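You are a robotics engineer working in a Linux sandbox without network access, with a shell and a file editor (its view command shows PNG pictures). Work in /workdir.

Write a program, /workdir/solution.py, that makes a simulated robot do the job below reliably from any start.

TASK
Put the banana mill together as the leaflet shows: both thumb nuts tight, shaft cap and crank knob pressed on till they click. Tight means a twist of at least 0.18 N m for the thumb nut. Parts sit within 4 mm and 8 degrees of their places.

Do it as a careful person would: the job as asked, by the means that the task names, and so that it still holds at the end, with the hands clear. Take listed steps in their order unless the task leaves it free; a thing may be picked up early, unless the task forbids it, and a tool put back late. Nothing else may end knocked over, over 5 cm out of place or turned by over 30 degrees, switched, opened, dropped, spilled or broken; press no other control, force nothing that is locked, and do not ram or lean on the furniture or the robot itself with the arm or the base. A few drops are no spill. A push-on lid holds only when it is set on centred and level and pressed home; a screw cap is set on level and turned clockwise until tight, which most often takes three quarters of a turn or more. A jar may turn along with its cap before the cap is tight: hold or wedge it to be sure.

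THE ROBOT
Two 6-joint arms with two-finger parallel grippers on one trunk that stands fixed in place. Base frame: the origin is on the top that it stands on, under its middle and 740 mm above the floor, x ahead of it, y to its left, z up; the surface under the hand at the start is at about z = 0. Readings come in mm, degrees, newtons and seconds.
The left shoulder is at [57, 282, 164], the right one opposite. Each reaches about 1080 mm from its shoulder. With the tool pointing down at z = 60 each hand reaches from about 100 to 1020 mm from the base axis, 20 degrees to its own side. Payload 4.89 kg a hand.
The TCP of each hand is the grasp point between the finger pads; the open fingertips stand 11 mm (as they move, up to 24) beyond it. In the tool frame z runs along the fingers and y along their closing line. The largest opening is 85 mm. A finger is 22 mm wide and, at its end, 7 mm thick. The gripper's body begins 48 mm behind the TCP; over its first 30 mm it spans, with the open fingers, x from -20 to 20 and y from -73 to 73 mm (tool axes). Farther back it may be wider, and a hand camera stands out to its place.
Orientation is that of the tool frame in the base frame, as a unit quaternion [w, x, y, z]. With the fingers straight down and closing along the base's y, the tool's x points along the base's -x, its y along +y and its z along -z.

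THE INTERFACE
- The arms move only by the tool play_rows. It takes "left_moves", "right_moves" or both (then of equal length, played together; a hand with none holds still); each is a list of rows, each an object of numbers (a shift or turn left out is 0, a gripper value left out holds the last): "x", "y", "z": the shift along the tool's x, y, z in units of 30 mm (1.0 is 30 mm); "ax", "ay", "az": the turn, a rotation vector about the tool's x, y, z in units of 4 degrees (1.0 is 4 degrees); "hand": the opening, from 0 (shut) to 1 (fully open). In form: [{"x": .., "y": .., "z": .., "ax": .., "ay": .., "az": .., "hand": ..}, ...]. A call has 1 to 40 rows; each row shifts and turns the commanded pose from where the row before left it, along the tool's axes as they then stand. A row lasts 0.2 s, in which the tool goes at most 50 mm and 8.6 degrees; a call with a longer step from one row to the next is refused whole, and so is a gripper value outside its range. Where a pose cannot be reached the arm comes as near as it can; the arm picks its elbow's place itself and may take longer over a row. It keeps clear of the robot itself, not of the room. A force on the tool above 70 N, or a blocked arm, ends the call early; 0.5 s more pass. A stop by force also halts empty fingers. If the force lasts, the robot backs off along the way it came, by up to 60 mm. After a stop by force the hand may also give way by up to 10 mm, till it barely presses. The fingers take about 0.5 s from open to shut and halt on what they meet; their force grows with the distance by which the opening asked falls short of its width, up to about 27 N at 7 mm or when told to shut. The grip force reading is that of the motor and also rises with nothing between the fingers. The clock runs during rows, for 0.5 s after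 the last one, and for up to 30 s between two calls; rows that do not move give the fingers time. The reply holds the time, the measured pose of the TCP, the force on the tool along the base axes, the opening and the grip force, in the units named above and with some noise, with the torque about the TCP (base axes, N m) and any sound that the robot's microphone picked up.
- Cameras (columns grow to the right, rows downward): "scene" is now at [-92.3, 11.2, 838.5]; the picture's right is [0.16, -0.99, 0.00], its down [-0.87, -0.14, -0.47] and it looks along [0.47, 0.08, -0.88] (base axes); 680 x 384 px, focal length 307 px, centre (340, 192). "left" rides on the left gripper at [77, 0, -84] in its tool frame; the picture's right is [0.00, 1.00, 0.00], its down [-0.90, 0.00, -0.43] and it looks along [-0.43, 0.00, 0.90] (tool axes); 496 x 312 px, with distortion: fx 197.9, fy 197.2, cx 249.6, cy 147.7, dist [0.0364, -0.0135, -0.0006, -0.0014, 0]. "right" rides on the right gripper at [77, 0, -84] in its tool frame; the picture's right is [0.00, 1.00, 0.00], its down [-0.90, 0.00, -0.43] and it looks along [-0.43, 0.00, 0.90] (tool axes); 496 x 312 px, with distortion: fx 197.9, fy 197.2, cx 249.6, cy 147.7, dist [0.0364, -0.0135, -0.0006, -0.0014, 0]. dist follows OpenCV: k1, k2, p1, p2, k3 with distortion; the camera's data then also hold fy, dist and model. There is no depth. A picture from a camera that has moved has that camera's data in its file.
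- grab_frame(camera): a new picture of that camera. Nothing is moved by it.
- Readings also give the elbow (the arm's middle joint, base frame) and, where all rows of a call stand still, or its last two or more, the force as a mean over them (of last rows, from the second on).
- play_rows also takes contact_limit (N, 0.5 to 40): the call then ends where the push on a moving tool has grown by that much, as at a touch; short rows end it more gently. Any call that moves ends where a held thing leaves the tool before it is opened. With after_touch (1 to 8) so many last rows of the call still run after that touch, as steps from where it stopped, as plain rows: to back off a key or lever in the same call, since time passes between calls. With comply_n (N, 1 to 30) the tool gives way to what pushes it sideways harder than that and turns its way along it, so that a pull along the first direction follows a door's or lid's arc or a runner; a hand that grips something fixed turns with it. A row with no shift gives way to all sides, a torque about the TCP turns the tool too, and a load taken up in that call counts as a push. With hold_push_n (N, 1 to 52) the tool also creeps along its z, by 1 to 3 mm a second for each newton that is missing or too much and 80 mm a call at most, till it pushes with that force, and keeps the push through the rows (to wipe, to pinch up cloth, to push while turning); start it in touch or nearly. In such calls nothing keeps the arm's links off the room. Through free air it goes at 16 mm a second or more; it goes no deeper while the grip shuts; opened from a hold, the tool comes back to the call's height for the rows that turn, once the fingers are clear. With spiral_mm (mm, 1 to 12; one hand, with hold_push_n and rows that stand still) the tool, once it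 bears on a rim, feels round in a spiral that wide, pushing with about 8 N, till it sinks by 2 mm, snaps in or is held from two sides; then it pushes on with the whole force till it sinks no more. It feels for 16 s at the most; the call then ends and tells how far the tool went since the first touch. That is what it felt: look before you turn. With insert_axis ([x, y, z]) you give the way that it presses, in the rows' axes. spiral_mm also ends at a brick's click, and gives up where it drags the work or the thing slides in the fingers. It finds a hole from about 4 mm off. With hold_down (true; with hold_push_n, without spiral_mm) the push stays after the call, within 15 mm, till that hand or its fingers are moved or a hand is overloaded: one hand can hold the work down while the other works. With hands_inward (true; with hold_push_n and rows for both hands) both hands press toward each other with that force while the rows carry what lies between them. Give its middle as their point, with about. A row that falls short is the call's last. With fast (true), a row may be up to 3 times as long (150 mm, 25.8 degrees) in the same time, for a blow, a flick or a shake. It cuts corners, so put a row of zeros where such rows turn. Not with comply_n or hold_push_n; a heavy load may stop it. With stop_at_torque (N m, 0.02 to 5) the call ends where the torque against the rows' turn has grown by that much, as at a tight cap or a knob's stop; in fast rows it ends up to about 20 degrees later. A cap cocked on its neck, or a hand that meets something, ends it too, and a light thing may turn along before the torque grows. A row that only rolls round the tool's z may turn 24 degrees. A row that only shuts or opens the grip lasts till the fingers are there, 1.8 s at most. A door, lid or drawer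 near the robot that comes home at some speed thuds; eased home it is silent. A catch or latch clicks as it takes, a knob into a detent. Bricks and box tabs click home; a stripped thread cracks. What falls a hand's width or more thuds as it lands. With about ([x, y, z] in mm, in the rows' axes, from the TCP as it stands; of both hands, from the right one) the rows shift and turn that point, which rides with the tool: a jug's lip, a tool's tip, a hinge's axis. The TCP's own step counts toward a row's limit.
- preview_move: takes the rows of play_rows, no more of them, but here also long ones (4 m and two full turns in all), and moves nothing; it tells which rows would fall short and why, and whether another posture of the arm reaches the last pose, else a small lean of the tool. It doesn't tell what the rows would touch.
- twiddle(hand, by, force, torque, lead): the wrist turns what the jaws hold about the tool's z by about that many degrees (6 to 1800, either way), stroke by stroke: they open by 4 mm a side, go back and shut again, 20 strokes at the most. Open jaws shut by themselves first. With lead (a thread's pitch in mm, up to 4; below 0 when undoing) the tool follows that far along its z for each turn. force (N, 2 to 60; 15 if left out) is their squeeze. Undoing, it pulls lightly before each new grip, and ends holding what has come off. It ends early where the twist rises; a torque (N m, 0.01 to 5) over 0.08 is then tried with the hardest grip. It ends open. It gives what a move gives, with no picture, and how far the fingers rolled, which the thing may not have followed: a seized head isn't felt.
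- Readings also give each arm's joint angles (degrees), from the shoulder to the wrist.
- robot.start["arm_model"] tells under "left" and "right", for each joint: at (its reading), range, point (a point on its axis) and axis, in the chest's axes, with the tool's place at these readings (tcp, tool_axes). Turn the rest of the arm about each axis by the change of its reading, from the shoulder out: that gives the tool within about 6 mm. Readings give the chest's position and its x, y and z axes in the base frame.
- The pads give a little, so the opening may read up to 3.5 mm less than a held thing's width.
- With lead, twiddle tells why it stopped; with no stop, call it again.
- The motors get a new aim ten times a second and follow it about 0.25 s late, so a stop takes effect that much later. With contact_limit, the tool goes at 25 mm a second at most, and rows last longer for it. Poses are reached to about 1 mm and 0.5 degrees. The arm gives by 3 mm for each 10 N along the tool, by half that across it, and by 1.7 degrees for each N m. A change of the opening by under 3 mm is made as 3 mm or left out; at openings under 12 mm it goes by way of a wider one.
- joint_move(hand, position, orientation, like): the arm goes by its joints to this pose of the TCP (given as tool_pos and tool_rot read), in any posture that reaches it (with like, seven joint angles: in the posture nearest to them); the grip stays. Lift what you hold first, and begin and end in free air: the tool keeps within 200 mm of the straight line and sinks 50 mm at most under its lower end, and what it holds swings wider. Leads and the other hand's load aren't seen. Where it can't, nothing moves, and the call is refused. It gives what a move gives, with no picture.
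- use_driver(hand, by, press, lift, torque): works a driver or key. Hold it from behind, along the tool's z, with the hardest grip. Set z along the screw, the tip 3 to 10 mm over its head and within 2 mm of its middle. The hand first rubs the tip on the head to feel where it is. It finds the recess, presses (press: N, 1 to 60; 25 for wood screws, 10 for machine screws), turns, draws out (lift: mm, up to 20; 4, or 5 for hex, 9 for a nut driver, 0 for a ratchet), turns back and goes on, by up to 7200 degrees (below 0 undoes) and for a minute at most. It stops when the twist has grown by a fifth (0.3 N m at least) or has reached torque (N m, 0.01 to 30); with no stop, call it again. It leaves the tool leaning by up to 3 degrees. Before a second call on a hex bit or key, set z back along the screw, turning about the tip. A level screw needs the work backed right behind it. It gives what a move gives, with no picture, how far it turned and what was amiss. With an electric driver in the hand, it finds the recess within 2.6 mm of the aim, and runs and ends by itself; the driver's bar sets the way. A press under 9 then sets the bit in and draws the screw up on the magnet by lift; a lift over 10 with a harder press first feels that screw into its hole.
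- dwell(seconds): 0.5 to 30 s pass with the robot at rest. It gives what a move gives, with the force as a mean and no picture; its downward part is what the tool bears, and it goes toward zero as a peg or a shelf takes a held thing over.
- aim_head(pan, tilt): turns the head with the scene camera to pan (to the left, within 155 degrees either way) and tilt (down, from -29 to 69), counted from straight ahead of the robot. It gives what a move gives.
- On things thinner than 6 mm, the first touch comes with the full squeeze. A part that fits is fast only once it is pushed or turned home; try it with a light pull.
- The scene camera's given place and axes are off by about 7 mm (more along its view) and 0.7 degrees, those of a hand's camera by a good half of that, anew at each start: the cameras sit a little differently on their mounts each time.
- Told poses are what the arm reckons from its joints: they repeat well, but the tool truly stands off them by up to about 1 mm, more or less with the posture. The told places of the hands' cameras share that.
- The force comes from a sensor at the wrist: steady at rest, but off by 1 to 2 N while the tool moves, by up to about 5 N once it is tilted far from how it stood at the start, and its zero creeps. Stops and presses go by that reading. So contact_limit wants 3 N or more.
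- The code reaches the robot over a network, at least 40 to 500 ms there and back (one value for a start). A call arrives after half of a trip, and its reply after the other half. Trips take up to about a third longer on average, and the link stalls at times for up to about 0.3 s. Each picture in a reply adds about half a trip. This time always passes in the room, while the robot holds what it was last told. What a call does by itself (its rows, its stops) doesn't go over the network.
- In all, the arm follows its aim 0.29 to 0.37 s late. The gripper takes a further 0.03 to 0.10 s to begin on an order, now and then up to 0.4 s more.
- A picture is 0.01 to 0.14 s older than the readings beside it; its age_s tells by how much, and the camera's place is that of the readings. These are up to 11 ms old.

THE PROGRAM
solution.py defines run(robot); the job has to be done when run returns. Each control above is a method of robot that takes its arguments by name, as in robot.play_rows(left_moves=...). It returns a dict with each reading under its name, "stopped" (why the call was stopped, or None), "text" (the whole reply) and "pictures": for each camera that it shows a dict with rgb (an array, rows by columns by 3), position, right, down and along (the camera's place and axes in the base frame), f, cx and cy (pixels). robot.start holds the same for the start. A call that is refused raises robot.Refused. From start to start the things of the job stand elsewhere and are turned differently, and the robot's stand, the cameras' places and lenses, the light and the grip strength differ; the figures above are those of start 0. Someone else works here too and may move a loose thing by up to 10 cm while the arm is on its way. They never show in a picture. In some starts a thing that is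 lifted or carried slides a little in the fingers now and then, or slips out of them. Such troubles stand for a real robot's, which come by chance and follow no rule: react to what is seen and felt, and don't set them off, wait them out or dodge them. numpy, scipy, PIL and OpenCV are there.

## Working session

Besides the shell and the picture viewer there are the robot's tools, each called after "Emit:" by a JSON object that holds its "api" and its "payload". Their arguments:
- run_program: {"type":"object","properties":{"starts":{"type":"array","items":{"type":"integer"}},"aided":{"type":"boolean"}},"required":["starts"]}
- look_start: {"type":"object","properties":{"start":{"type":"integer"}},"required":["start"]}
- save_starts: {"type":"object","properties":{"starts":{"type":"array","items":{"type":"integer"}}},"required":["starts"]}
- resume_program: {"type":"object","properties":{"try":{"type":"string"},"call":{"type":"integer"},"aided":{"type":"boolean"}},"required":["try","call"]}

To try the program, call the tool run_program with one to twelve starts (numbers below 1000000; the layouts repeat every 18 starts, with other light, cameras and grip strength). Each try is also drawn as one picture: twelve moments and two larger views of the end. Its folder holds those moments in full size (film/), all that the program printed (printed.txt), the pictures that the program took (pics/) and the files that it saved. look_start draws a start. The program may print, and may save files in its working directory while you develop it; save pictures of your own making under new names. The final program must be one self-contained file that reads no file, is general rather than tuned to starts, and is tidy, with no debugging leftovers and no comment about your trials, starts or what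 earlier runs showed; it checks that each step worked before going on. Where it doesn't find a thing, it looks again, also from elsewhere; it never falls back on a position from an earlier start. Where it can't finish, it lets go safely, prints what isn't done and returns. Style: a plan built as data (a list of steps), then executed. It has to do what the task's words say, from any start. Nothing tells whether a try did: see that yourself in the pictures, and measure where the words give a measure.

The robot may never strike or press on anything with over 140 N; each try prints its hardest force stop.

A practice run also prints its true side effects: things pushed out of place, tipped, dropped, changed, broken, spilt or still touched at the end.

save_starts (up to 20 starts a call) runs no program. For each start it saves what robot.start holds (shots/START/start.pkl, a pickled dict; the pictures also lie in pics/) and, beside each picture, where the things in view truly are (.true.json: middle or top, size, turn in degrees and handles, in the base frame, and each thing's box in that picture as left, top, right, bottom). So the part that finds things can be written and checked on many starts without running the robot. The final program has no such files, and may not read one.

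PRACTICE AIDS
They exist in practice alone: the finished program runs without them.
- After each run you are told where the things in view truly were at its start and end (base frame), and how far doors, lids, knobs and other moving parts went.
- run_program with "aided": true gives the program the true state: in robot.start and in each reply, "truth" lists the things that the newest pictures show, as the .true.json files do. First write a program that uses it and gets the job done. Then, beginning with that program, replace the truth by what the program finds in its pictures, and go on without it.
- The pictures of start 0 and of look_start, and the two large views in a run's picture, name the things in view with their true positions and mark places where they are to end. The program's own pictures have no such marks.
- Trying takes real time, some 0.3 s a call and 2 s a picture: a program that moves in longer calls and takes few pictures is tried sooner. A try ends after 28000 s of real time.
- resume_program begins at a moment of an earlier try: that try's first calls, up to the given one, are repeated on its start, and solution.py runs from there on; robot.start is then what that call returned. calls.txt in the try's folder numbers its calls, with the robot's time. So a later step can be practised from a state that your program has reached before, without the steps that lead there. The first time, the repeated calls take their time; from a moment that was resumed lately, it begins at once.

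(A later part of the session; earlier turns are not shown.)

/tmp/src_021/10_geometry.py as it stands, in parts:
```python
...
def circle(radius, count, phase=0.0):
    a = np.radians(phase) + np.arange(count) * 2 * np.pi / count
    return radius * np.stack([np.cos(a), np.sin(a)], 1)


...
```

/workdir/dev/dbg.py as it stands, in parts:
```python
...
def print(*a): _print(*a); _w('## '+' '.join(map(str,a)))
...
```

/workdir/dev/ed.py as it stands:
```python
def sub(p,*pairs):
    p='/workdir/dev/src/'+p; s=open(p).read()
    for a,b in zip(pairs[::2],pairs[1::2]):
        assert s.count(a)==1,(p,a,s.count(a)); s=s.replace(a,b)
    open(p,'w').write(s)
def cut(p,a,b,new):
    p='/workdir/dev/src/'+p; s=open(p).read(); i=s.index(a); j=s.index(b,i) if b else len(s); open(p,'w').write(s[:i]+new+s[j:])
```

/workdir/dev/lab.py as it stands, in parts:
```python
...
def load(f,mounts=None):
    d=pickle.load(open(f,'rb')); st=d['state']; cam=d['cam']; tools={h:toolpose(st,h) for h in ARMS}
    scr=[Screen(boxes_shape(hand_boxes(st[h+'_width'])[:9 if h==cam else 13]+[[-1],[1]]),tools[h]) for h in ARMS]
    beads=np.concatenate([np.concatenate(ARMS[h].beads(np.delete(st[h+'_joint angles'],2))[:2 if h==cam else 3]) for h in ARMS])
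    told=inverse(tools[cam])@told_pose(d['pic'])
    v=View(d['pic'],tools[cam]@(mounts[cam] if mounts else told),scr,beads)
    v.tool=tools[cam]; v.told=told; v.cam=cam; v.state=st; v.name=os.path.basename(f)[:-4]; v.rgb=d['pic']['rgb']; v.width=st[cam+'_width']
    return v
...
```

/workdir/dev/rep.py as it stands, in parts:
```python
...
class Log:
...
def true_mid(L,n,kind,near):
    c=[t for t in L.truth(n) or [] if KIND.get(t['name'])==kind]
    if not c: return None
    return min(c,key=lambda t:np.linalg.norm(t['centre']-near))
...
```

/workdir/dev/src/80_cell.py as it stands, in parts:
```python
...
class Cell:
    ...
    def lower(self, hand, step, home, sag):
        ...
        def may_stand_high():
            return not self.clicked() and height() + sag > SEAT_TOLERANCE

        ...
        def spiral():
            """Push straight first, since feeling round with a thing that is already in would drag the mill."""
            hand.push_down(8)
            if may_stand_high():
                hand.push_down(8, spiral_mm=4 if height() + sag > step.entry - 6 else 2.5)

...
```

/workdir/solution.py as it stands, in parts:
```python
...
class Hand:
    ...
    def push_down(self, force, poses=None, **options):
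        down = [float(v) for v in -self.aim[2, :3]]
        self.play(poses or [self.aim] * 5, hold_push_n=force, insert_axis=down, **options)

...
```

```bash
cd /workdir; export OMP_NUM_THREADS=1 OPENBLAS_NUM_THREADS=1
cat > /tmp/q.py <<'E'
exec(open('/workdir/dev/rep.py').read())
for run,n0,kind,h in (('027_start113',365,'cap','left'),('027_start120',231,'bridge','left'),('027_start122',208,'sleeve','right'),('027_start122',265,'nut','right'),('027_start122',308,'nut','right'),('027_start113',287,'nut','right')):
    L=Log(run); print(run,kind)
    for n in range(n0-2,n0+4):
        name,a,r=L.calls[n][:3]
        if name!='play_rows': continue
        p=np.array(r[h+'_tool_pos']); t=true_mid(L,n,kind,p)
        print('  ',n,{k:v for k,v in a.items() if k in('contact_limit','hold_push_n','spiral_mm')},'dt %.1f'%(r['time_s']-L.calls[n-1][2].get('time_s',r['time_s'])),p,r[h+'_force'],r.get(h+'_mean force'),'w',r[h+'_width'],t and (t['centre'],t['tilt']))
E
python3 /tmp/q.py
```

```text
027_start113 cap
   363 {'contact_limit': 4} dt 1.8 [375.2  68.7 206. ] [0.2, -1.2, 1.1] None w 18.8 ([376.0, 69.0, 187.0], 1)
   364 {'contact_limit': 8} dt 1.4 [375.2  68.6 205.7] [0.2, -0.7, 1.2] None w 18.8 ([376.0, 69.0, 186.0], 1)
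   365 {'hold_push_n': 8} dt 2.1 [375.   68.7 201.6] [-0.1, -0.5, 0.6] [-0.41, -0.65, 2.88] w 18.8 ([376.0, 69.0, 182.0], 1)
   366 {} dt 1.7 [375.   68.7 201.6] [-0.1, -0.8, 0.6] [0.03, -0.77, 0.58] w 36.8 ([375.0, 69.0, 180.0], 0)
   367 {} dt 1.9 [375.   68.6 261.6] [0.6, -0.9, 0.4] None w 36.8 ([375.0, 69.0, 180.0], 0)
027_start120 bridge
   229 {'contact_limit': 4} dt 3.2 [375.   18.  177.2] [-0.3, -0.1, 0.9] None w 25.9 ([375.0, 20.0, 158.0], 3)
   230 {'contact_limit': 8} dt 1.3 [375.1  17.6 176.3] [0.5, -0.1, -1.0] None w 25.9 ([375.0, 19.0, 158.0], 3)
   231 {'hold_push_n': 8} dt 1.9 [375.9  17.7 171.5] [-1.1, 1.6, 3.7] [-0.59, 1.4, 2.75] w 25.9 ([376.0, 19.0, 153.0], 1)
   232 {} dt 2.0 [375.9  17.7 171.4] [0.2, -0.3, 0.3] [0.03, 0.13, 0.35] w 44.5 ([376.0, 19.0, 152.0], 0)
   233 {} dt 1.9 [375.2  13.5 229.4] [0.2, -0.2, -0.2] None w 44.5 ([376.0, 19.0, 152.0], 0)
027_start122 sleeve
   206 {'contact_limit': 4} dt 1.3 [312.9 -59.6 206.3] [-1.4, 0.6, 0.4] None w 16.7 ([327.0, -46.0, 191.0], 1)
   207 {'contact_limit': 8} dt 1.2 [312.3 -60.  204.3] [-4.3, -2.2, -1.4] None w 16.7 ([326.0, -47.0, 189.0], 1)
   208 {'hold_push_n': 8} dt 1.8 [312.2 -60.1 197.8] [-4.4, -2.8, 1.5] [-4.52, -2.87, 1.64] w 16.7 ([326.0, -47.0, 183.0], 1)
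   209 {'hold_push_n': 8, 'spiral_mm': 2.5} dt 8.4 [311.  -61.9 139.9] [-1.2, 1.2, 2.3] [-2.94, -1.11, 2.53] w 16.4 ([325.0, -48.0, 127.0], 1)
   210 {} dt 1.6 [311.  -61.9 139.9] [-1.8, 0.7, 0.8] [-1.79, 0.86, 1.08] w 35.6 ([325.0, -47.0, 127.0], 0)
   211 {} dt 1.1 [303.  -70.4 148.7] [-1.5, 1.0, -0.7] None w 35.6 ([325.0, -47.0, 127.0], 0)
027_start122 nut
   263 {} dt 1.2 [326.4  88.3 203.2] [-0.9, -0.1, -0.2] None w 26.8 ([325.0, 87.0, 183.0], 5)
   264 {'contact_limit': 4} dt 1.5 [326.4  88.9 196.6] [-0.1, 1.8, -1.4] None w 26.8 ([325.0, 88.0, 176.0], 5)
   265 {'hold_push_n': 8} dt 1.7 [325.9  89.  191.5] [-2.0, 2.4, 6.8] [-0.96, 1.64, 5.07] w 26.8 ([325.0, 88.0, 171.0], 0)
   266 {} dt 2.0 [325.8  89.  191.5] [-0.8, 0.2, 0.4] [-0.75, 0.35, 0.38] w 44.5 ([325.0, 88.0, 171.0], 0)
   267 {} dt 1.7 [329.   91.6 247.8] [-1.2, 0.0, 0.0] None w 44.5 ([325.0, 88.0, 171.0], 0)
027_start122 nut
   306 {'contact_limit': 4} dt 1.6 [329.1 -45.7 198.5] [-0.6, 0.4, 1.0] None w 26.8 ([324.0, -49.0, 178.0], 5)
   307 {'contact_limit': 8} dt 1.2 [329.4 -45.6 198.2] [0.6, 1.5, 0.6] None w 26.8 ([324.0, -49.0, 178.0], 5)
   308 {'hold_push_n': 8} dt 1.7 [330.3 -44.8 194.7] [2.7, 2.8, 1.7] [2.15, 1.66, 3.41] w 26.8 ([325.0, -48.0, 174.0], 5)
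   309 {} dt 2.0 [330.3 -44.9 194.5] [-0.8, -0.3, 1.2] [-0.76, -0.24, 1.27] w 44.8 ([325.0, -48.0, 171.0], 0)
   310 {} dt 1.7 [334.7 -42.8 254. ] [-1.6, -0.5, -0.3] None w 44.8 ([325.0, -48.0, 171.0], 0)
027_start113 nut
   285 {} dt 1.4 [372.9   0.1 204.8] [-0.4, 1.0, -0.2] None w 26.4 ([374.0, 1.0, 184.0], 5)
   286 {'contact_limit': 4} dt 1.8 [373.2   0.5 196.6] [0.9, 1.0, -0.9] None w 26.4 ([374.0, 1.0, 175.0], 5)
   287 {'hold_push_n': 8} dt 2.0 [373.4   0.8 192.3] [2.0, 0.3, 7.4] [0.8, 0.39, 5.37] w 26.4 ([375.0, 2.0, 171.0], 0)
   288 {} dt 2.2 [373.4   0.8 192.3] [-0.1, 0.7, 0.6] [0.15, 0.77, 0.62] w 45.2 ([375.0, 2.0, 171.0], 0)
   289 {} dt 1.9 [368.8  -3.4 249.2] [-0.3, 0.5, -0.6] None w 45.2 ([375.0, 2.0, 171.0], 0)
```

```bash
cd /workdir; python3 - <<'E'
exec(open('/workdir/dev/ed.py').read())
sub('80_cell.py','''            hand.push_down(8)
            if may_stand_high():''','''            hand.push_down(8, [hand.aim] * 25)
            if may_stand_high():''')
E
bash dev/mk.sh; cp solution.py /tmp/solution_clean_028.py; diff /tmp/solution_clean_026.py solution.py; grep -n -i -E "truth|pickle|open\(|debug|trace" solution.py; awk 'length>120' solution.py | wc -l; python3 -c "import solution;print('imports')"
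```

```text
1815a1816,1818
>         def may_stand_high():
>             return not self.clicked() and height() + sag > SEAT_TOLERANCE
> 
1820c1823,1826
<             hand.push_down(8, spiral_mm=4 if height() + sag > step.entry - 6 else 2.5)
---
>             """Push straight first, since feeling round with a thing that is already in would drag the mill."""
>             hand.push_down(8, [hand.aim] * 25)
>             if may_stand_high():
>                 hand.push_down(8, spiral_mm=4 if height() + sag > step.entry - 6 else 2.5)
1830c1836
<         if height() <= SEAT_TOLERANCE < height() + sag and not self.clicked():
---
>         if height() <= SEAT_TOLERANCE and may_stand_high():
0
imports
```

Emit:
{"api": "run_program", "payload": {"starts": [134,135,136,137,138,139,140,141,142,143,144,145]}}

```text
start 134: the program ran to its end; ended at 1539 s after 458 calls; force stops 0; side effects: none; picture: runs/028_start134/film.png
truly, at the start (base frame, mm): yellow catch cup middle [184.0, 36.0, 28.0], turned 20.0 degrees; mill hopper middle [466.0, 329.0, 48.0], turned 34.0 degrees; sieve plate middle [203.0, 225.0, 26.0], turned 32.0 degrees; masher paddle middle [394.0, -155.0, 53.0], turned -170.0 degrees; spacer sleeve middle [415.0, -333.0, 38.0], turned -167.0 degrees; spacer sleeve middle [497.0, -278.0, 38.0], turned 176.0 degrees; bridge bar middle [260.0, 20.0, 30.0], turned -90.0 degrees; mill crank middle [238.0, -290.0, 28.0], turned -180.0 degrees; thumb nut middle [505.0, -230.0, 24.0], turned 5.0 degrees; thumb nut middle [519.0, -354.0, 24.0], turned 90.0 degrees; shaft cap middle [331.0, -177.0, 24.0], turned 6.0 degrees; crank knob middle [298.0, 62.0, 27.0], turned 93.0 degrees; mill leaflet middle [647.0, 20.0, 133.0],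 turned -90.0 degrees; mill base middle [375.0, 20.0, 93.0], turned -90.0 degrees; green prep board middle [375.0, 20.0, 15.0], turned -90.0 degrees
truly, at the end (base frame, mm): yellow catch cup middle [375.0, 20.0, 52.0], turned 127.0 degrees; mill hopper middle [374.0, 21.0, 109.0], turned -90.0 degrees; sieve plate middle [374.0, 20.0, 115.0], turned 31.0 degrees; masher paddle middle [369.0, 23.0, 143.0], turned 150.0 degrees; spacer sleeve middle [373.0, -48.0, 126.0], turned -96.0 degrees; spacer sleeve middle [375.0, 87.0, 126.0], turned -128.0 degrees; bridge bar middle [375.0, 20.0, 152.0], turned -90.0 degrees; mill crank middle [375.0, 2.0, 168.0], turned -90.0 degrees; thumb nut middle [374.0, 88.0, 163.0], turned 31.0 degrees; thumb nut middle [374.0, -48.0, 163.0], turned 109.0 degrees; shaft cap middle [374.0, 20.0, 179.0], turned -38.0 degrees; crank knob middle [375.0, -20.0, 182.0], turned 54.0 degrees
cup into the ring: done
hopper over the posts: done
sieve into the hopper: done
paddle onto the pin: the paddle slipped out of the fingers
paddle onto the pin: done
left sleeve: done
right sleeve: done
bridge over the posts: done
left thumb nut: done
right thumb nut: done
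crank onto the shaft: done
shaft cap: the fingers did not close on the cap as they should
shaft cap: done
crank knob: done

start 135: the program ran to its end; ended at 1413 s after 432 calls; force stops 0; side effects: none; picture: runs/028_start135/film.png
truly, at the start (base frame, mm): yellow catch cup middle [178.0, 268.0, 20.0], turned 95.0 degrees; mill hopper middle [462.0, 409.0, 48.0], turned 107.0 degrees; masher paddle middle [492.0, 165.0, 53.0], turned 108.0 degrees; spacer sleeve middle [497.0, -89.0, 38.0], turned 59.0 degrees; spacer sleeve middle [456.0, -101.0, 38.0], turned -54.0 degrees; bridge bar middle [260.0, 170.0, 30.0], turned -90.0 degrees; mill crank middle [162.0, 127.0, 12.0], turned 59.0 degrees; thumb nut middle [466.0, -198.0, 24.0], turned 116.0 degrees; thumb nut middle [328.0, -152.0, 24.0], turned -112.0 degrees; shaft cap middle [336.0, 48.0, 24.0], turned -62.0 degrees; crank knob middle [266.0, -76.0, 27.0], turned -46.0 degrees; mill leaflet middle [647.0, 170.0, 133.0], turned -90.0 degrees; mill base middle [375.0, 170.0, 93.0], turned -90.0 degrees; green prep board middle [375.0, 170.0, 15.0], turned -90.0 degrees
truly, at the end (base frame, mm): yellow catch cup middle [373.0, 170.0, 52.0], turned 126.0 degrees; mill hopper middle [374.0, 169.0, 109.0], turned -90.0 degrees; sieve plate middle [375.0, 169.0, 115.0], turned 37.0 degrees; masher paddle middle [380.0, 172.0, 143.0], turned 32.0 degrees; spacer sleeve middle [374.0, 102.0, 126.0], turned -20.0 degrees; bridge bar middle [374.0, 170.0, 152.0], turned -89.0 degrees; mill crank middle [375.0, 151.0, 168.0], turned -91.0 degrees; thumb nut middle [374.0, 102.0, 163.0], turned 138.0 degrees; thumb nut middle [374.0, 238.0, 163.0], turned -85.0 degrees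; shaft cap middle [375.0, 169.0, 179.0], turned -77.0 degrees; crank knob middle [375.0, 129.0, 182.0], turned -48.0 degrees
cup into the ring: done
hopper over the posts: done
sieve into the hopper: done
paddle onto the pin: done
left sleeve: done
right sleeve: done
bridge over the posts: done
left thumb nut: done
right thumb nut: done
crank onto the shaft: done
shaft cap: done
crank knob: done

start 136: the program ran to its end; ended at 1295 s after 420 calls; force stops 0; side effects: none; picture: runs/028_start136/film.png
truly, at the start (base frame, mm): yellow catch cup middle [259.0, 252.0, 36.0], turned -176.0 degrees; mill hopper middle [394.0, 404.0, 48.0], turned 113.0 degrees; masher paddle middle [480.0, -61.0, 53.0], turned 165.0 degrees; spacer sleeve middle [485.0, -166.0, 38.0], turned 93.0 degrees; spacer sleeve middle [351.0, -179.0, 38.0], turned 159.0 degrees; bridge bar middle [260.0, 120.0, 30.0], turned -90.0 degrees; mill crank middle [233.0, -205.0, 28.0], turned -79.0 degrees; thumb nut middle [325.0, -230.0, 24.0], turned -92.0 degrees; thumb nut middle [493.0, -250.0, 24.0], turned -54.0 degrees; shaft cap middle [380.0, -91.0, 24.0], turned 31.0 degrees; crank knob middle [310.0, -67.0, 27.0], turned -167.0 degrees; mill leaflet middle [647.0, 120.0, 133.0], turned -90.0 degrees
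truly, at the end (base frame, mm): yellow catch cup middle [374.0, 119.0, 52.0], turned 172.0 degrees; mill hopper middle [374.0, 119.0, 109.0], turned 90.0 degrees; sieve plate middle [374.0, 120.0, 115.0], turned 143.0 degrees; masher paddle middle [368.0, 123.0, 143.0], turned 150.0 degrees; spacer sleeve middle [374.0, 51.0, 126.0], turned -153.0 degrees; bridge bar middle [374.0, 121.0, 152.0], turned -90.0 degrees; mill crank middle [374.0, 102.0, 168.0], turned -89.0 degrees; thumb nut middle [374.0, 188.0, 163.0], turned -71.0 degrees; thumb nut middle [374.0, 52.0, 163.0], turned -25.0 degrees; shaft cap middle [374.0, 120.0, 179.0], turned 76.0 degrees; crank knob middle [375.0, 80.0, 182.0], turned -68.0 degrees
cup into the ring: done
hopper over the posts: done
sieve into the hopper: done
paddle onto the pin: done
left sleeve: done
right sleeve: done
bridge over the posts: done
left thumb nut: done
right thumb nut: done
crank onto the shaft: done
shaft cap: done
crank knob: done

start 137: the program ran to its end; ended at 1491 s after 476 calls; force stops 0; side effects: none; picture: runs/028_start137/film.png
truly, at the start (base frame, mm): yellow catch cup middle [166.0, 234.0, 20.0], turned 12.0 degrees; mill hopper middle [424.0, 381.0, 48.0], turned 77.0 degrees; masher paddle middle [489.0, 127.0, 53.0], turned 119.0 degrees; spacer sleeve middle [453.0, -161.0, 38.0], turned -105.0 degrees; spacer sleeve middle [432.0, -265.0, 38.0], turned -54.0 degrees; bridge bar middle [260.0, 120.0, 30.0], turned -90.0 degrees; mill crank middle [273.0, -73.0, 28.0], turned 88.0 degrees; thumb nut middle [359.0, -167.0, 24.0], turned -80.0 degrees; thumb nut middle [510.0, -202.0, 24.0], turned -28.0 degrees; shaft cap middle [481.0, 247.0, 24.0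], turned 136.0 degrees; crank knob middle [144.0, -182.0, 11.0], turned 144.0 degrees; mill leaflet middle [647.0, 120.0, 133.0], turned -90.0 degrees; mill base middle [375.0, 120.0, 93.0], turned -90.0 degrees; green prep board middle [375.0, 120.0, 15.0], turned -90.0 degrees
truly, at the end (base frame, mm): yellow catch cup middle [377.0, 124.0, 52.0], turned -28.0 degrees; mill hopper middle [377.0, 124.0, 109.0], turned -86.0 degrees; sieve plate middle [378.0, 123.0, 115.0], turned -55.0 degrees; masher paddle middle [383.0, 127.0, 143.0], turned 34.0 degrees; spacer sleeve middle [381.0, 55.0, 126.0], turned 10.0 degrees; bridge bar middle [377.0, 124.0, 152.0], turned -86.0 degrees; mill crank middle [379.0, 105.0, 168.0], turned -85.0 degrees; thumb nut middle [371.0, 191.0, 163.0], turned -84.0 degrees; thumb nut middle [381.0, 55.0, 163.0], turned -12.0 degrees; shaft cap middle [378.0, 123.0, 179.0], turned 110.0 degrees; crank knob middle [381.0, 83.0, 182.0], turned -108.0 degrees
cup into the ring: the cup is not where it was
cup into the ring: done
hopper over the posts: done
sieve into the hopper: done
paddle onto the pin: done
left sleeve: done
right sleeve: done
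bridge over the posts: done
left thumb nut: done
right thumb nut: done
crank onto the shaft: the crank slipped out of the fingers
crank onto the shaft: done
shaft cap: done
crank knob: done

start 138: the program ran to its end; ended at 1373 s after 441 calls; force stops 0; side effects: none; picture: runs/028_start138/film.png
truly, at the start (base frame, mm): yellow catch cup middle [275.0, 180.0, 36.0], turned -90.0 degrees; mill hopper middle [470.0, 337.0, 48.0], turned -115.0 degrees; sieve plate middle [268.0, 291.0, 28.0], turned -166.0 degrees; masher paddle middle [475.0, -195.0, 53.0], turned 157.0 degrees; spacer sleeve middle [346.0, -256.0, 38.0], turned 166.0 degrees; spacer sleeve middle [531.0, -323.0, 38.0], turned -139.0 degrees; bridge bar middle [260.0, 20.0, 30.0], turned -90.0 degrees; mill crank middle [312.0, -345.0, 28.0], turned -161.0 degrees; thumb nut middle [425.0, -367.0, 24.0], turned -158.0 degrees; thumb nut middle [519.0, -274.0, 24.0], turned 72.0 degrees; shaft cap middle [466.0, -33.0, 24.0], turned 176.0 degrees; crank knob middle [306.0, -184.0, 27.0], turned -116.0 degrees; mill leaflet middle [647.0, 20.0, 133.0], turned -90.0 degrees; mill base middle [375.0, 20.0, 93.0], turned -90.0 degrees; green prep board middle [375.0, 20.0, 15.0], turned -90.0 degrees
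truly, at the end (base frame, mm): yellow catch cup middle [374.0, 19.0, 52.0], turned -85.0 degrees; mill hopper middle [374.0, 19.0, 109.0], turned 90.0 degrees; sieve plate middle [374.0, 19.0, 115.0], turned 176.0 degrees; masher paddle middle [368.0, 22.0, 143.0], turned 150.0 degrees; spacer sleeve middle [373.0, -49.0, 126.0], turned -141.0 degrees; spacer sleeve middle [374.0, 88.0, 126.0], turned -82.0 degrees; bridge bar middle [374.0, 20.0, 152.0], turned -90.0 degrees; mill crank middle [374.0, 2.0, 168.0], turned -91.0 degrees; thumb nut middle [374.0, -48.0, 163.0], turned -121.0 degrees; thumb nut middle [374.0, 88.0, 163.0], turned 105.0 degrees; shaft cap middle [374.0, 19.0, 179.0], turned 132.0 degrees; crank knob middle [373.0, -20.0, 182.0], turned -132.0 degrees
cup into the ring: done
hopper over the posts: done
sieve into the hopper: the fingers did not close on the sieve as they should
sieve into the hopper: done
paddle onto the pin: done
left sleeve: done
right sleeve: done
bridge over the posts: done
left thumb nut: done
right thumb nut: done
crank onto the shaft: done
shaft cap: done
crank knob: done

start 139: the program ran to its end; ended at 1533 s after 449 calls; force stops 0; side effects: none; picture: runs/028_start139/film.png
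truly, at the start (base frame, mm): yellow catch cup middle [212.0, 313.0, 36.0], turned -173.0 degrees; mill hopper middle [433.0, 421.0, 48.0], turned 88.0 degrees; sieve plate middle [309.0, 331.0, 28.0], turned 4.0 degrees; masher paddle middle [479.0, -1.0, 53.0], turned 177.0 degrees; spacer sleeve middle [526.0, -225.0, 38.0], turned 48.0 degrees; spacer sleeve middle [343.0, -234.0, 38.0], turned 39.0 degrees; bridge bar middle [260.0, 120.0, 30.0], turned -90.0 degrees; mill crank middle [166.0, -14.0, 12.0], turned -11.0 degrees; thumb nut middle [527.0, -152.0, 24.0], turned 60.0 degrees; thumb nut middle [332.0, -312.0, 8.0], turned -165.0 degrees; shaft cap middle [510.0, 66.0, 24.0], turned 92.0 degrees; crank knob middle [189.0, 49.0, 11.0], turned 40.0 degrees; mill leaflet middle [647.0, 120.0, 133.0], turned -90.0 degrees; mill base middle [375.0, 120.0, 93.0], turned -90.0 degrees; green prep board middle [375.0, 120.0, 15.0], turned -90.0 degrees
truly, at the end (base frame, mm): yellow catch cup middle [373.0, 120.0, 52.0], turned -148.0 degrees; mill hopper middle [373.0, 119.0, 109.0], turned -89.0 degrees; sieve plate middle [373.0, 120.0, 115.0], turned -39.0 degrees; masher paddle middle [367.0, 122.0, 143.0], turned 151.0 degrees; spacer sleeve middle [371.0, 188.0, 126.0], turned 95.0 degrees; spacer sleeve middle [374.0, 52.0, 126.0], turned 85.0 degrees; bridge bar middle [372.0, 120.0, 152.0], turned -89.0 degrees; mill crank middle [373.0, 101.0, 168.0], turned -88.0 degrees; thumb nut middle [372.0, 188.0, 163.0], turned 75.0 degrees; thumb nut middle [374.0, 52.0, 163.0], turned 136.0 degrees; shaft cap middle [372.0, 119.0, 179.0], turned 108.0 degrees; crank knob middle [374.0, 79.0, 182.0], turned 98.0 degrees
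cup into the ring: done
hopper over the posts: done
sieve into the hopper: done
paddle onto the pin: done
left sleeve: done
right sleeve: done
bridge over the posts: done
left thumb nut: done
right thumb nut: done
crank onto the shaft: the left hand has no free way
crank onto the shaft: done
shaft cap: done
crank knob: done

start 140: the program ran to its end; ended at 1307 s after 430 calls; force stops 0; side effects: none; picture: runs/028_start140/film.png
truly, at the start (base frame, mm): yellow catch cup middle [273.0, 335.0, 36.0], turned -173.0 degrees; mill hopper middle [401.0, 307.0, 48.0], turned -84.0 degrees; sieve plate middle [113.0, 76.0, 12.0], turned -84.0 degrees; masher paddle middle [405.0, -146.0, 53.0], turned -90.0 degrees; spacer sleeve middle [266.0, -405.0, 8.0], turned 172.0 degrees; spacer sleeve middle [385.0, -322.0, 38.0], turned -4.0 degrees; bridge bar middle [210.0, 20.0, 30.0], turned -90.0 degrees; mill crank middle [172.0, -171.0, 28.0], turned 155.0 degrees; thumb nut middle [275.0, -266.0, 24.0], turned 98.0 degrees; thumb nut middle [287.0, -334.0, 24.0], turned -26.0 degrees; shaft cap middle [463.0, -12.0, 24.0], turned 60.0 degrees; crank knob middle [259.0, -176.0, 27.0], turned -144.0 degrees; mill leaflet middle [597.0, 20.0, 133.0], turned -90.0 degrees; mill base middle [325.0, 20.0, 93.0], turned -90.0 degrees; green prep board middle [325.0, 20.0, 15.0], turned -90.0 degrees
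truly, at the end (base frame, mm): yellow catch cup middle [324.0, 20.0, 52.0], turned 172.0 degrees; mill hopper middle [324.0, 19.0, 109.0], turned -90.0 degrees; sieve plate middle [324.0, 19.0, 115.0], turned -7.0 degrees; masher paddle middle [324.0, 13.0, 143.0], turned -90.0 degrees; spacer sleeve middle [323.0, -49.0, 126.0], turned -23.0 degrees; spacer sleeve middle [324.0, 88.0, 126.0], turned 58.0 degrees; bridge bar middle [324.0, 20.0, 152.0], turned -90.0 degrees; mill crank middle [324.0, 1.0, 168.0], turned -89.0 degrees; thumb nut middle [325.0, 88.0, 163.0], turned 122.0 degrees; thumb nut middle [324.0, -48.0, 163.0], turned -14.0 degrees; shaft cap middle [324.0, 19.0, 179.0], turned 60.0 degrees; crank knob middle [324.0, -21.0, 182.0], turned -69.0 degrees
cup into the ring: done
hopper over the posts: done
sieve into the hopper: done
paddle onto the pin: done
left sleeve: done
right sleeve: done
bridge over the posts: done
left thumb nut: done
right thumb nut: done
crank onto the shaft: done
shaft cap: done
crank knob: done

start 141: the program ran to its end; ended at 1294 s after 410 calls; force stops 0; side effects: none; picture: runs/028_start141/film.png
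truly, at the start (base frame, mm): yellow catch cup middle [251.0, 358.0, 36.0], turned 140.0 degrees; mill hopper middle [433.0, 406.0, 48.0], turned -173.0 degrees; sieve plate middle [182.0, 236.0, 21.0], turned -10.0 degrees; masher paddle middle [403.0, -94.0, 53.0], turned 41.0 degrees; spacer sleeve middle [387.0, -277.0, 38.0], turned -167.0 degrees; spacer sleeve middle [494.0, -111.0, 38.0], turned -85.0 degrees; bridge bar middle [260.0, 120.0, 30.0], turned -90.0 degrees; mill crank middle [213.0, -80.0, 28.0], turned -88.0 degrees; thumb nut middle [461.0, -261.0, 24.0], turned -21.0 degrees; thumb nut middle [518.0, -254.0, 24.0], turned 105.0 degrees; shaft cap middle [507.0, 223.0, 24.0], turned 149.0 degrees; crank knob middle [314.0, -185.0, 27.0], turned -150.0 degrees; mill leaflet middle [647.0, 120.0, 133.0], turned -90.0 degrees; mill base middle [375.0, 120.0, 93.0], turned -90.0 degrees; green prep board middle [375.0, 120.0, 15.0], turned -90.0 degrees
truly, at the end (base frame, mm): yellow catch cup middle [375.0, 119.0, 52.0], turned 123.0 degrees; mill hopper middle [374.0, 119.0, 109.0], turned 89.0 degrees; sieve plate middle [375.0, 120.0, 115.0], turned -9.0 degrees; masher paddle middle [381.0, 123.0, 143.0], turned 29.0 degrees; spacer sleeve middle [374.0, 52.0, 126.0], turned -102.0 degrees; bridge bar middle [374.0, 120.0, 152.0], turned -91.0 degrees; mill crank middle [375.0, 102.0, 168.0], turned -90.0 degrees; thumb nut middle [375.0, 188.0, 163.0], turned 13.0 degrees; thumb nut middle [374.0, 52.0, 163.0], turned 132.0 degrees; shaft cap middle [375.0, 120.0, 179.0], turned 164.0 degrees; crank knob middle [375.0, 81.0, 182.0], turned -164.0 degrees
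cup into the ring: done
hopper over the posts: done
sieve into the hopper: done
paddle onto the pin: done
left sleeve: done
right sleeve: done
bridge over the posts: done
left thumb nut: done
right thumb nut: done
crank onto the shaft: done
shaft cap: done
crank knob: done

start 142: the program ran to its end; ended at 1358 s after 420 calls; force stops 0; side effects: none; picture: runs/028_start142/film.png
truly, at the start (base frame, mm): yellow catch cup middle [313.0, 213.0, 36.0], turned 162.0 degrees; mill hopper middle [470.0, 331.0, 48.0], turned 93.0 degrees; sieve plate middle [174.0, 118.0, 20.0], turned 92.0 degrees; masher paddle middle [455.0, -146.0, 53.0], turned -90.0 degrees; spacer sleeve middle [332.0, -248.0, 38.0], turned -4.0 degrees; spacer sleeve middle [452.0, -344.0, 38.0], turned -167.0 degrees; bridge bar middle [260.0, 20.0, 30.0], turned -90.0 degrees; mill crank middle [260.0, -195.0, 28.0], turned 164.0 degrees; thumb nut middle [377.0, -200.0, 24.0], turned -100.0 degrees; thumb nut middle [437.0, -303.0, 24.0], turned 146.0 degrees; shaft cap middle [385.0, -123.0, 24.0], turned -63.0 degrees; crank knob middle [219.0, -126.0, 27.0], turned -41.0 degrees; mill leaflet middle [647.0, 20.0, 133.0], turned -90.0 degrees; mill base middle [375.0, 20.0, 93.0], turned -90.0 degrees; green prep board middle [375.0, 20.0, 15.0], turned -90.0 degrees
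truly, at the end (base frame, mm): yellow catch cup middle [374.0, 19.0, 52.0], turned 143.0 degrees; mill hopper middle [374.0, 19.0, 109.0], turned -89.0 degrees; sieve plate middle [374.0, 20.0, 115.0], turned 120.0 degrees; masher paddle middle [374.0, 14.0, 143.0], turned -90.0 degrees; spacer sleeve middle [374.0, -49.0, 126.0], turned 51.0 degrees; spacer sleeve middle [374.0, 87.0, 126.0], turned -98.0 degrees; bridge bar middle [374.0, 19.0, 152.0], turned -90.0 degrees; mill crank middle [374.0, 2.0, 168.0], turned -90.0 degrees; thumb nut middle [374.0, -48.0, 163.0], turned -103.0 degrees; thumb nut middle [374.0, 88.0, 163.0], turned -179.0 degrees; shaft cap middle [374.0, 20.0, 179.0], turned -63.0 degrees; crank knob middle [374.0, -20.0, 182.0], turned -82.0 degrees
cup into the ring: done
hopper over the posts: done
sieve into the hopper: done
paddle onto the pin: done
left sleeve: done
right sleeve: done
bridge over the posts: done
left thumb nut: done
right thumb nut: done
crank onto the shaft: done
shaft cap: done
crank knob: done

start 143: the program ran to its end; ended at 1516 s after 450 calls; force stops 0; side effects: none; picture: runs/028_start143/film.png
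truly, at the start (base frame, mm): yellow catch cup middle [307.0, 271.0, 36.0], turned 36.0 degrees; mill hopper middle [396.0, 428.0, 48.0], turned 109.0 degrees; masher paddle middle [455.0, -46.0, 53.0], turned -90.0 degrees; spacer sleeve middle [394.0, -180.0, 38.0], turned 45.0 degrees; spacer sleeve middle [413.0, -262.0, 38.0], turned -4.0 degrees; bridge bar middle [260.0, 120.0, 30.0], turned -90.0 degrees; mill crank middle [173.0, 97.0, 12.0], turned -73.0 degrees; thumb nut middle [458.0, -158.0, 24.0], turned 17.0 degrees; thumb nut middle [474.0, -234.0, 24.0], turned -58.0 degrees; shaft cap middle [365.0, -3.0, 24.0], turned 51.0 degrees; crank knob middle [238.0, -111.0, 27.0], turned -26.0 degrees; mill leaflet middle [647.0, 120.0, 133.0], turned -90.0 degrees; mill base middle [375.0, 120.0, 93.0], turned -90.0 degrees; green prep board middle [375.0, 120.0, 15.0], turned -90.0 degrees
truly, at the end (base frame, mm): yellow catch cup middle [374.0, 120.0, 52.0], turned 7.0 degrees; mill hopper middle [373.0, 120.0, 109.0], turned -90.0 degrees; sieve plate middle [374.0, 120.0, 115.0], turned -157.0 degrees; masher paddle middle [374.0, 114.0, 143.0], turned -89.0 degrees; spacer sleeve middle [374.0, 51.0, 126.0], turned 87.0 degrees; spacer sleeve middle [373.0, 188.0, 126.0], turned 51.0 degrees; bridge bar middle [374.0, 120.0, 152.0], turned -89.0 degrees; mill crank middle [374.0, 101.0, 168.0], turned -90.0 degrees; thumb nut middle [374.0, 188.0, 163.0], turned 45.0 degrees; thumb nut middle [374.0, 52.0, 163.0], turned -30.0 degrees; shaft cap middle [374.0, 120.0, 179.0], turned 53.0 degrees; crank knob middle [374.0, 80.0, 182.0], turned -97.0 degrees
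cup into the ring: done
hopper over the posts: done
sieve into the hopper: done
paddle onto the pin: done
left sleeve: done
right sleeve: done
bridge over the posts: done
left thumb nut: done
right thumb nut: done
crank onto the shaft: done
shaft cap: done
crank knob: done

start 144: the program ran to its end; ended at 1546 s after 446 calls; force stops 0; side effects: none; picture: runs/028_start144/film.png
truly, at the start (base frame, mm): yellow catch cup middle [175.0, 304.0, 20.0], turned 131.0 degrees; mill hopper middle [443.0, 382.0, 48.0], turned -109.0 degrees; sieve plate middle [292.0, 480.0, 28.0], turned 73.0 degrees; masher paddle middle [492.0, 14.0, 53.0], turned -93.0 degrees; spacer sleeve middle [522.0, -147.0, 38.0], turned 131.0 degrees; spacer sleeve middle [410.0, -200.0, 38.0], turned -175.0 degrees; bridge bar middle [260.0, 120.0, 30.0], turned -90.0 degrees; mill crank middle [195.0, 77.0, 12.0], turned -84.0 degrees; thumb nut middle [386.0, -259.0, 24.0], turned -164.0 degrees; thumb nut middle [363.0, -212.0, 24.0], turned -112.0 degrees; shaft cap middle [497.0, 80.0, 24.0], turned -16.0 degrees; crank knob middle [315.0, -10.0, 27.0], turned 113.0 degrees; mill leaflet middle [647.0, 120.0, 133.0], turned -90.0 degrees; mill base middle [375.0, 120.0, 93.0], turned -90.0 degrees; green prep board middle [375.0, 120.0, 15.0], turned -90.0 degrees
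truly, at the end (base frame, mm): yellow catch cup middle [374.0, 120.0, 52.0], turned 145.0 degrees; mill hopper middle [373.0, 119.0, 109.0], turned 89.0 degrees; sieve plate middle [373.0, 119.0, 115.0], turned -17.0 degrees; masher paddle middle [373.0, 113.0, 143.0], turned -90.0 degrees; spacer sleeve middle [374.0, 188.0, 126.0], turned 114.0 degrees; spacer sleeve middle [373.0, 51.0, 126.0], turned -140.0 degrees; bridge bar middle [373.0, 119.0, 152.0], turned -91.0 degrees; mill crank middle [373.0, 101.0, 168.0], turned -90.0 degrees; thumb nut middle [373.0, 51.0, 163.0], turned -133.0 degrees; thumb nut middle [374.0, 187.0, 163.0], turned -98.0 degrees; shaft cap middle [373.0, 119.0, 179.0], turned -31.0 degrees; crank knob middle [373.0, 79.0, 182.0], turned 98.0 degrees
cup into the ring: done
hopper over the posts: done
sieve into the hopper: done
paddle onto the pin: done
left sleeve: done
right sleeve: done
bridge over the posts: done
left thumb nut: done
right thumb nut: done
crank onto the shaft: done
shaft cap: done
crank knob: done

start 145: the program ran to its end; ended at 1514 s after 485 calls; force stops 0; side effects: none; picture: runs/028_start145/film.png
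truly, at the start (base frame, mm): yellow catch cup middle [161.0, 90.0, 20.0], turned 167.0 degrees; mill hopper middle [417.0, 340.0, 48.0], turned 68.0 degrees; sieve plate middle [250.0, 279.0, 28.0], turned 21.0 degrees; masher paddle middle [418.0, -131.0, 53.0], turned -33.0 degrees; spacer sleeve middle [415.0, -217.0, 38.0], turned -122.0 degrees; spacer sleeve middle [527.0, -339.0, 38.0], turned 172.0 degrees; bridge bar middle [260.0, 20.0, 30.0], turned -90.0 degrees; mill crank middle [289.0, -211.0, 28.0], turned 30.0 degrees; thumb nut middle [340.0, -330.0, 24.0], turned 128.0 degrees; thumb nut middle [472.0, -395.0, 13.0], turned 2.0 degrees; shaft cap middle [327.0, -119.0, 24.0], turned -179.0 degrees; crank knob middle [217.0, -206.0, 27.0], turned 14.0 degrees; mill leaflet middle [647.0, 20.0, 133.0], turned -90.0 degrees; mill base middle [375.0, 20.0, 93.0], turned -90.0 degrees; green prep board middle [375.0, 20.0, 15.0], turned -90.0 degrees
truly, at the end (base frame, mm): yellow catch cup middle [374.0, 20.0, 52.0], turned -176.0 degrees; mill hopper middle [374.0, 20.0, 109.0], turned -91.0 degrees; sieve plate middle [373.0, 20.0, 115.0], turned -22.0 degrees; masher paddle middle [379.0, 23.0, 143.0], turned 30.0 degrees; spacer sleeve middle [374.0, 87.0, 126.0], turned -88.0 degrees; spacer sleeve middle [373.0, -48.0, 126.0], turned -130.0 degrees; bridge bar middle [374.0, 19.0, 152.0], turned -90.0 degrees; mill crank middle [374.0, 2.0, 168.0], turned -89.0 degrees; thumb nut middle [374.0, 88.0, 163.0], turned 173.0 degrees; thumb nut middle [374.0, -48.0, 163.0], turned 136.0 degrees; shaft cap middle [374.0, 20.0, 179.0], turned -164.0 degrees; crank knob middle [375.0, -20.0, 182.0], turned 66.0 degrees
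cup into the ring: done
hopper over the posts: done
sieve into the hopper: the sieve is not where it was
sieve into the hopper: done
paddle onto the pin: done
left sleeve: done
right sleeve: done
bridge over the posts: done
left thumb nut: done
right thumb nut: done
crank onto the shaft: done
shaft cap: done
crank knob: the right hand has no free way
crank knob: the right hand has no free way
crank knob: the right hand has no free way
crank knob: the right hand has no free way
crank knob: done
```

```bash
cd /workdir; export OMP_NUM_THREADS=1 OPENBLAS_NUM_THREADS=1
python3 dev/drift2.py 137 375 120 > /tmp/d137.txt &
python3 - <<'E'
import json,glob,numpy as np,cv2
ims=[]
for s,b in ((135,(375,170)),(136,(375,120)),(137,(375,120)),(141,(375,120))):
    run=f'/workdir/runs/028_start{s}'
    calls=[l.split() for l in open(run+'/calls.txt') if l[0].isdigit()]
    grabs=[int(c[0]) for c in calls if c[3]=='grab_frame']; tw=[int(c[0]) for c in calls if c[3]=='twiddle']
    files=[f for f in sorted(glob.glob(run+'/pics/*.json')) if '/000_' not in f]
    p=np.array([b[0],b[1]+68,126.]); c=[]
    for f,g in zip(files,grabs):
        if g<tw[0]-45 or 'scene' in f: continue
        d=json.load(open(f)); v=p-np.array(d['position']); z=v@d['along']
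        if z<30: continue
        u=d['cx']+d['f']*(v@d['right'])/z; w=d['cy']+d['f']*(v@d['down'])/z
        side=np.degrees(np.arctan2(abs(v[0]),-v[2]))
        if 50<u<446 and 35<w<175 and v[1]<abs(v[0])*1.2: c.append((-side+0.06*np.linalg.norm(v),g,f[:-5]+'.png',u,w))
    c.sort()
    for _,g,f,u,w in c[:3]:
        im=cv2.imread(f); im=np.clip((im/255.)**0.7*255,0,255).astype(np.uint8)
        M=np.array([[2.5,0,200-2.5*u],[0,2.5,140-2.5*w]]); im=cv2.warpAffine(im,M,(400,280),flags=cv2.INTER_CUBIC)
        cv2.circle(im,(200,140),3,(255,0,255),1); cv2.putText(im,f'{s} call {g} (nuts from {tw[0]})',(4,270),0,0.55,(0,255,255),2); ims.append(im)
    while len(ims)%3: ims.append(ims[0]*0)
cv2.imwrite('/tmp/sl.png',np.vstack([np.hstack(ims[i:i+3]) for i in range(0,len(ims),3)]))
# offsets within the mill, from the reported end places; the mill's frame is taken from the two nuts on its posts
E={134:((374,88),(374,-48),(375,20),(374,21),(374,20),(375,20),(374,20),(375,-20),-90,-90,-90),
135:((374,238),(374,102),(373,170),(374,169),(375,169),(374,170),(375,169),(375,129),-90,-89,-91),
136:((374,188),(374,52),(374,119),(374,119),(374,120),(374,121),(374,120),(375,80),90,-90,-89),
137:((371,191),(381,55),(377,124),(377,124),(378,123),(377,124),(378,123),(381,83),-86,-86,-85),
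138:((374,88),(374,-48),(374,19),(374,19),(374,19),(374,20),(374,19),(373,-20),90,-90,-91),
139:((372,188),(374,52),(373,120),(373,119),(373,120),(372,120),(372,119),(374,79),-89,-89,-88),
140:((325,88),(324,-48),(324,20),(324,19),(324,19),(324,20),(324,19),(324,-21),-90,-90,-89),
141:((375,188),(374,52),(375,119),(374,119),(375,120),(374,120),(375,120),(375,81),89,-91,-90),
142:((374,88),(374,-48),(374,19),(374,19),(374,20),(374,19),(374,20),(374,-20),-89,-90,-90),
143:((374,188),(374,52),(374,120),(373,120),(374,120),(374,120),(374,120),(374,80),-90,-89,-90),
144:((374,187),(373,51),(374,120),(373,119),(373,119),(373,119),(373,119),(373,79),89,-91,-90),
145:((374,88),(374,-48),(374,20),(374,20),(373,20),(374,19),(374,20),(375,-20),-91,-90,-89)}
for s,e in E.items():
    l,r=np.array(e[0],float),np.array(e[1],float); m=(l+r)/2; x=(r-l)/np.linalg.norm(r-l); yaw=np.degrees(np.arctan2(x[1],x[0]))
    print(s,'worst offset %.1f mm'%max([np.linalg.norm(p-m) for p in e[2:7]]+[np.linalg.norm(e[7]-m-40*x)]),'worst turn %.1f'%max(abs((a-yaw+90)%180-90) for a in e[8:]))
E
wait; cat /tmp/d137.txt
```

```text
134 worst offset 1.0 mm worst turn 0.0
135 worst offset 1.4 mm worst turn 1.0
136 worst offset 1.0 mm worst turn 1.0
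137 worst offset 2.1 mm worst turn 0.8
138 worst offset 1.0 mm worst turn 1.0
139 worst offset 1.4 mm worst turn 1.2
140 worst offset 1.1 mm worst turn 1.4
141 worst offset 1.3 mm worst turn 0.6
142 worst offset 1.0 mm worst turn 1.0
143 worst offset 1.0 mm worst turn 1.0
144 worst offset 1.1 mm worst turn 0.6
145 worst offset 1.0 mm worst turn 1.0
133 133 twiddles [260, 262, 267, 305, 307, 309]
137 c10/p12l(-1.4 0.5 0.5) c12/p14l(-1.7 -0.2 0.1) c14/p17l(-1.9 0.1 0.0) c16/p20l(-0.2 3.1 0.3) c18/p22l(0.3 0.9 -0.1) c20/p26l(-3.3 2.0 0.2) c27/p35r(-0.1 0.2 -0.1) c29/p38r(-0.2 0.3 0.2) c31/p40r(-0.6 -0.4 -0.2) c33/p43r(-1.1 0.2 -0.1) c35/p46r(-0.9 -0.6 -0.2) c37/p49r(-1.2 0.4 -0.1) c42/p56l(0.0 1.0 -0.5) c44/p58l(-0.4 0.9 -0.4) c46/p60l(-0.3 -1.6 -0.3) c48/p63l(-0.2 2.4 -1.0) c62/p80l(0.2 0.9 -0.1) c68/p87l(0.4 0.3 -0.3) c70/p89l(-0.6 2.0 0.0) c72/p92l(-2.1 0.4 0.1) c76/p96l(-1.7 -0.4 -0.0) c96/p119l(0.2 0.6 -0.1) c98/p122l(-1.2 0.4 0.1) c113/p139l(-1.6 0.4 0.0) c119/p146l(-1.3 0.5 0.1) c121/p148l(-0.9 0.1 0.4) c123/p150l(-0.1 1.1 0.2) c125/p152l(0.1 1.0 0.5) c127/p154l(-1.0 0.9 -0.1) c129/p157l(-0.3 0.5 0.3) c137/p165l(1.2 0.7 2.8) c144/p173l(-2.3 0.5 -0.4) c146/p175l(-1.7 1.1 0.1) c148/p177l(-3.1 1.7 0.0) c162/p193l(-1.9 0.4 -0.0) c170/p202l(1.1 2.7 4.0) c172/p204l(0.4 4.8 4.4) c174/p206l(2.6 3.3 3.5) c190/p224r(2.9 2.1 2.8) c197/p231r(1.9 2.0 3.5) c205/p240l(0.8 3.6 4.2) c207/p242l(4.3 4.1 2.0) c210/p245l(0.5 3.7 3.8) c218/p254l(0.4 3.0 3.6) c224/p260l(0.4 3.3 3.7) c226/p262l(1.2 3.0 3.6) c228/p264l(5.7 2.9 2.0) c232/p269l(1.3 8.3 3.9) c245/p283l(2.1 2.9 3.6) c252/p290l(1.7 3.6 3.7) c254/p292l(2.1 4.0 3.9) c270/p310l(0.9 4.2 4.4) c272/p313l(0.8 4.5 4.6) c290/p332r(0.8 2.9 4.4) c297/p339r(0.7 2.9 4.4) c301/p343r(1.4 3.8 4.3) c312/p356r(0.4 2.1 3.9) c314/p358r(0.4 2.1 4.4)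 c321/p366l(-0.6 3.7 4.1) c325/p370l(0.8 5.2 4.5) c338/p383r(0.2 2.6 4.1) c340/p385r(0.7 2.2 4.0) c342/p387r(-0.2 2.8 3.7) c347/p393l(4.0 3.6 0.3) c349/p395l(0.6 4.8 3.8) c353/p399l(1.5 4.3 4.2) c361/p407l(0.7 5.2 4.2) c369/p415l(5.4 4.9 0.0) c371/p417l(-0.6 1.8 3.6) c375/p422l(-2.5 3.4 4.1) c388/p435l(-0.1 3.5 4.2) c395/p442l(0.2 3.6 4.2) c397/p444l(0.7 3.7 4.3) c409/p456l(0.1 3.4 4.2) c411/p459l(0.8 3.6 4.3) c413/p461l(1.2 4.9 3.7) c417/p465l(-1.8 3.3 2.2) c459/p508r(-0.2 2.0 4.3) c461/p510r(0.4 3.1 3.3) c470/p520r(0.3 2.0 4.1)
```

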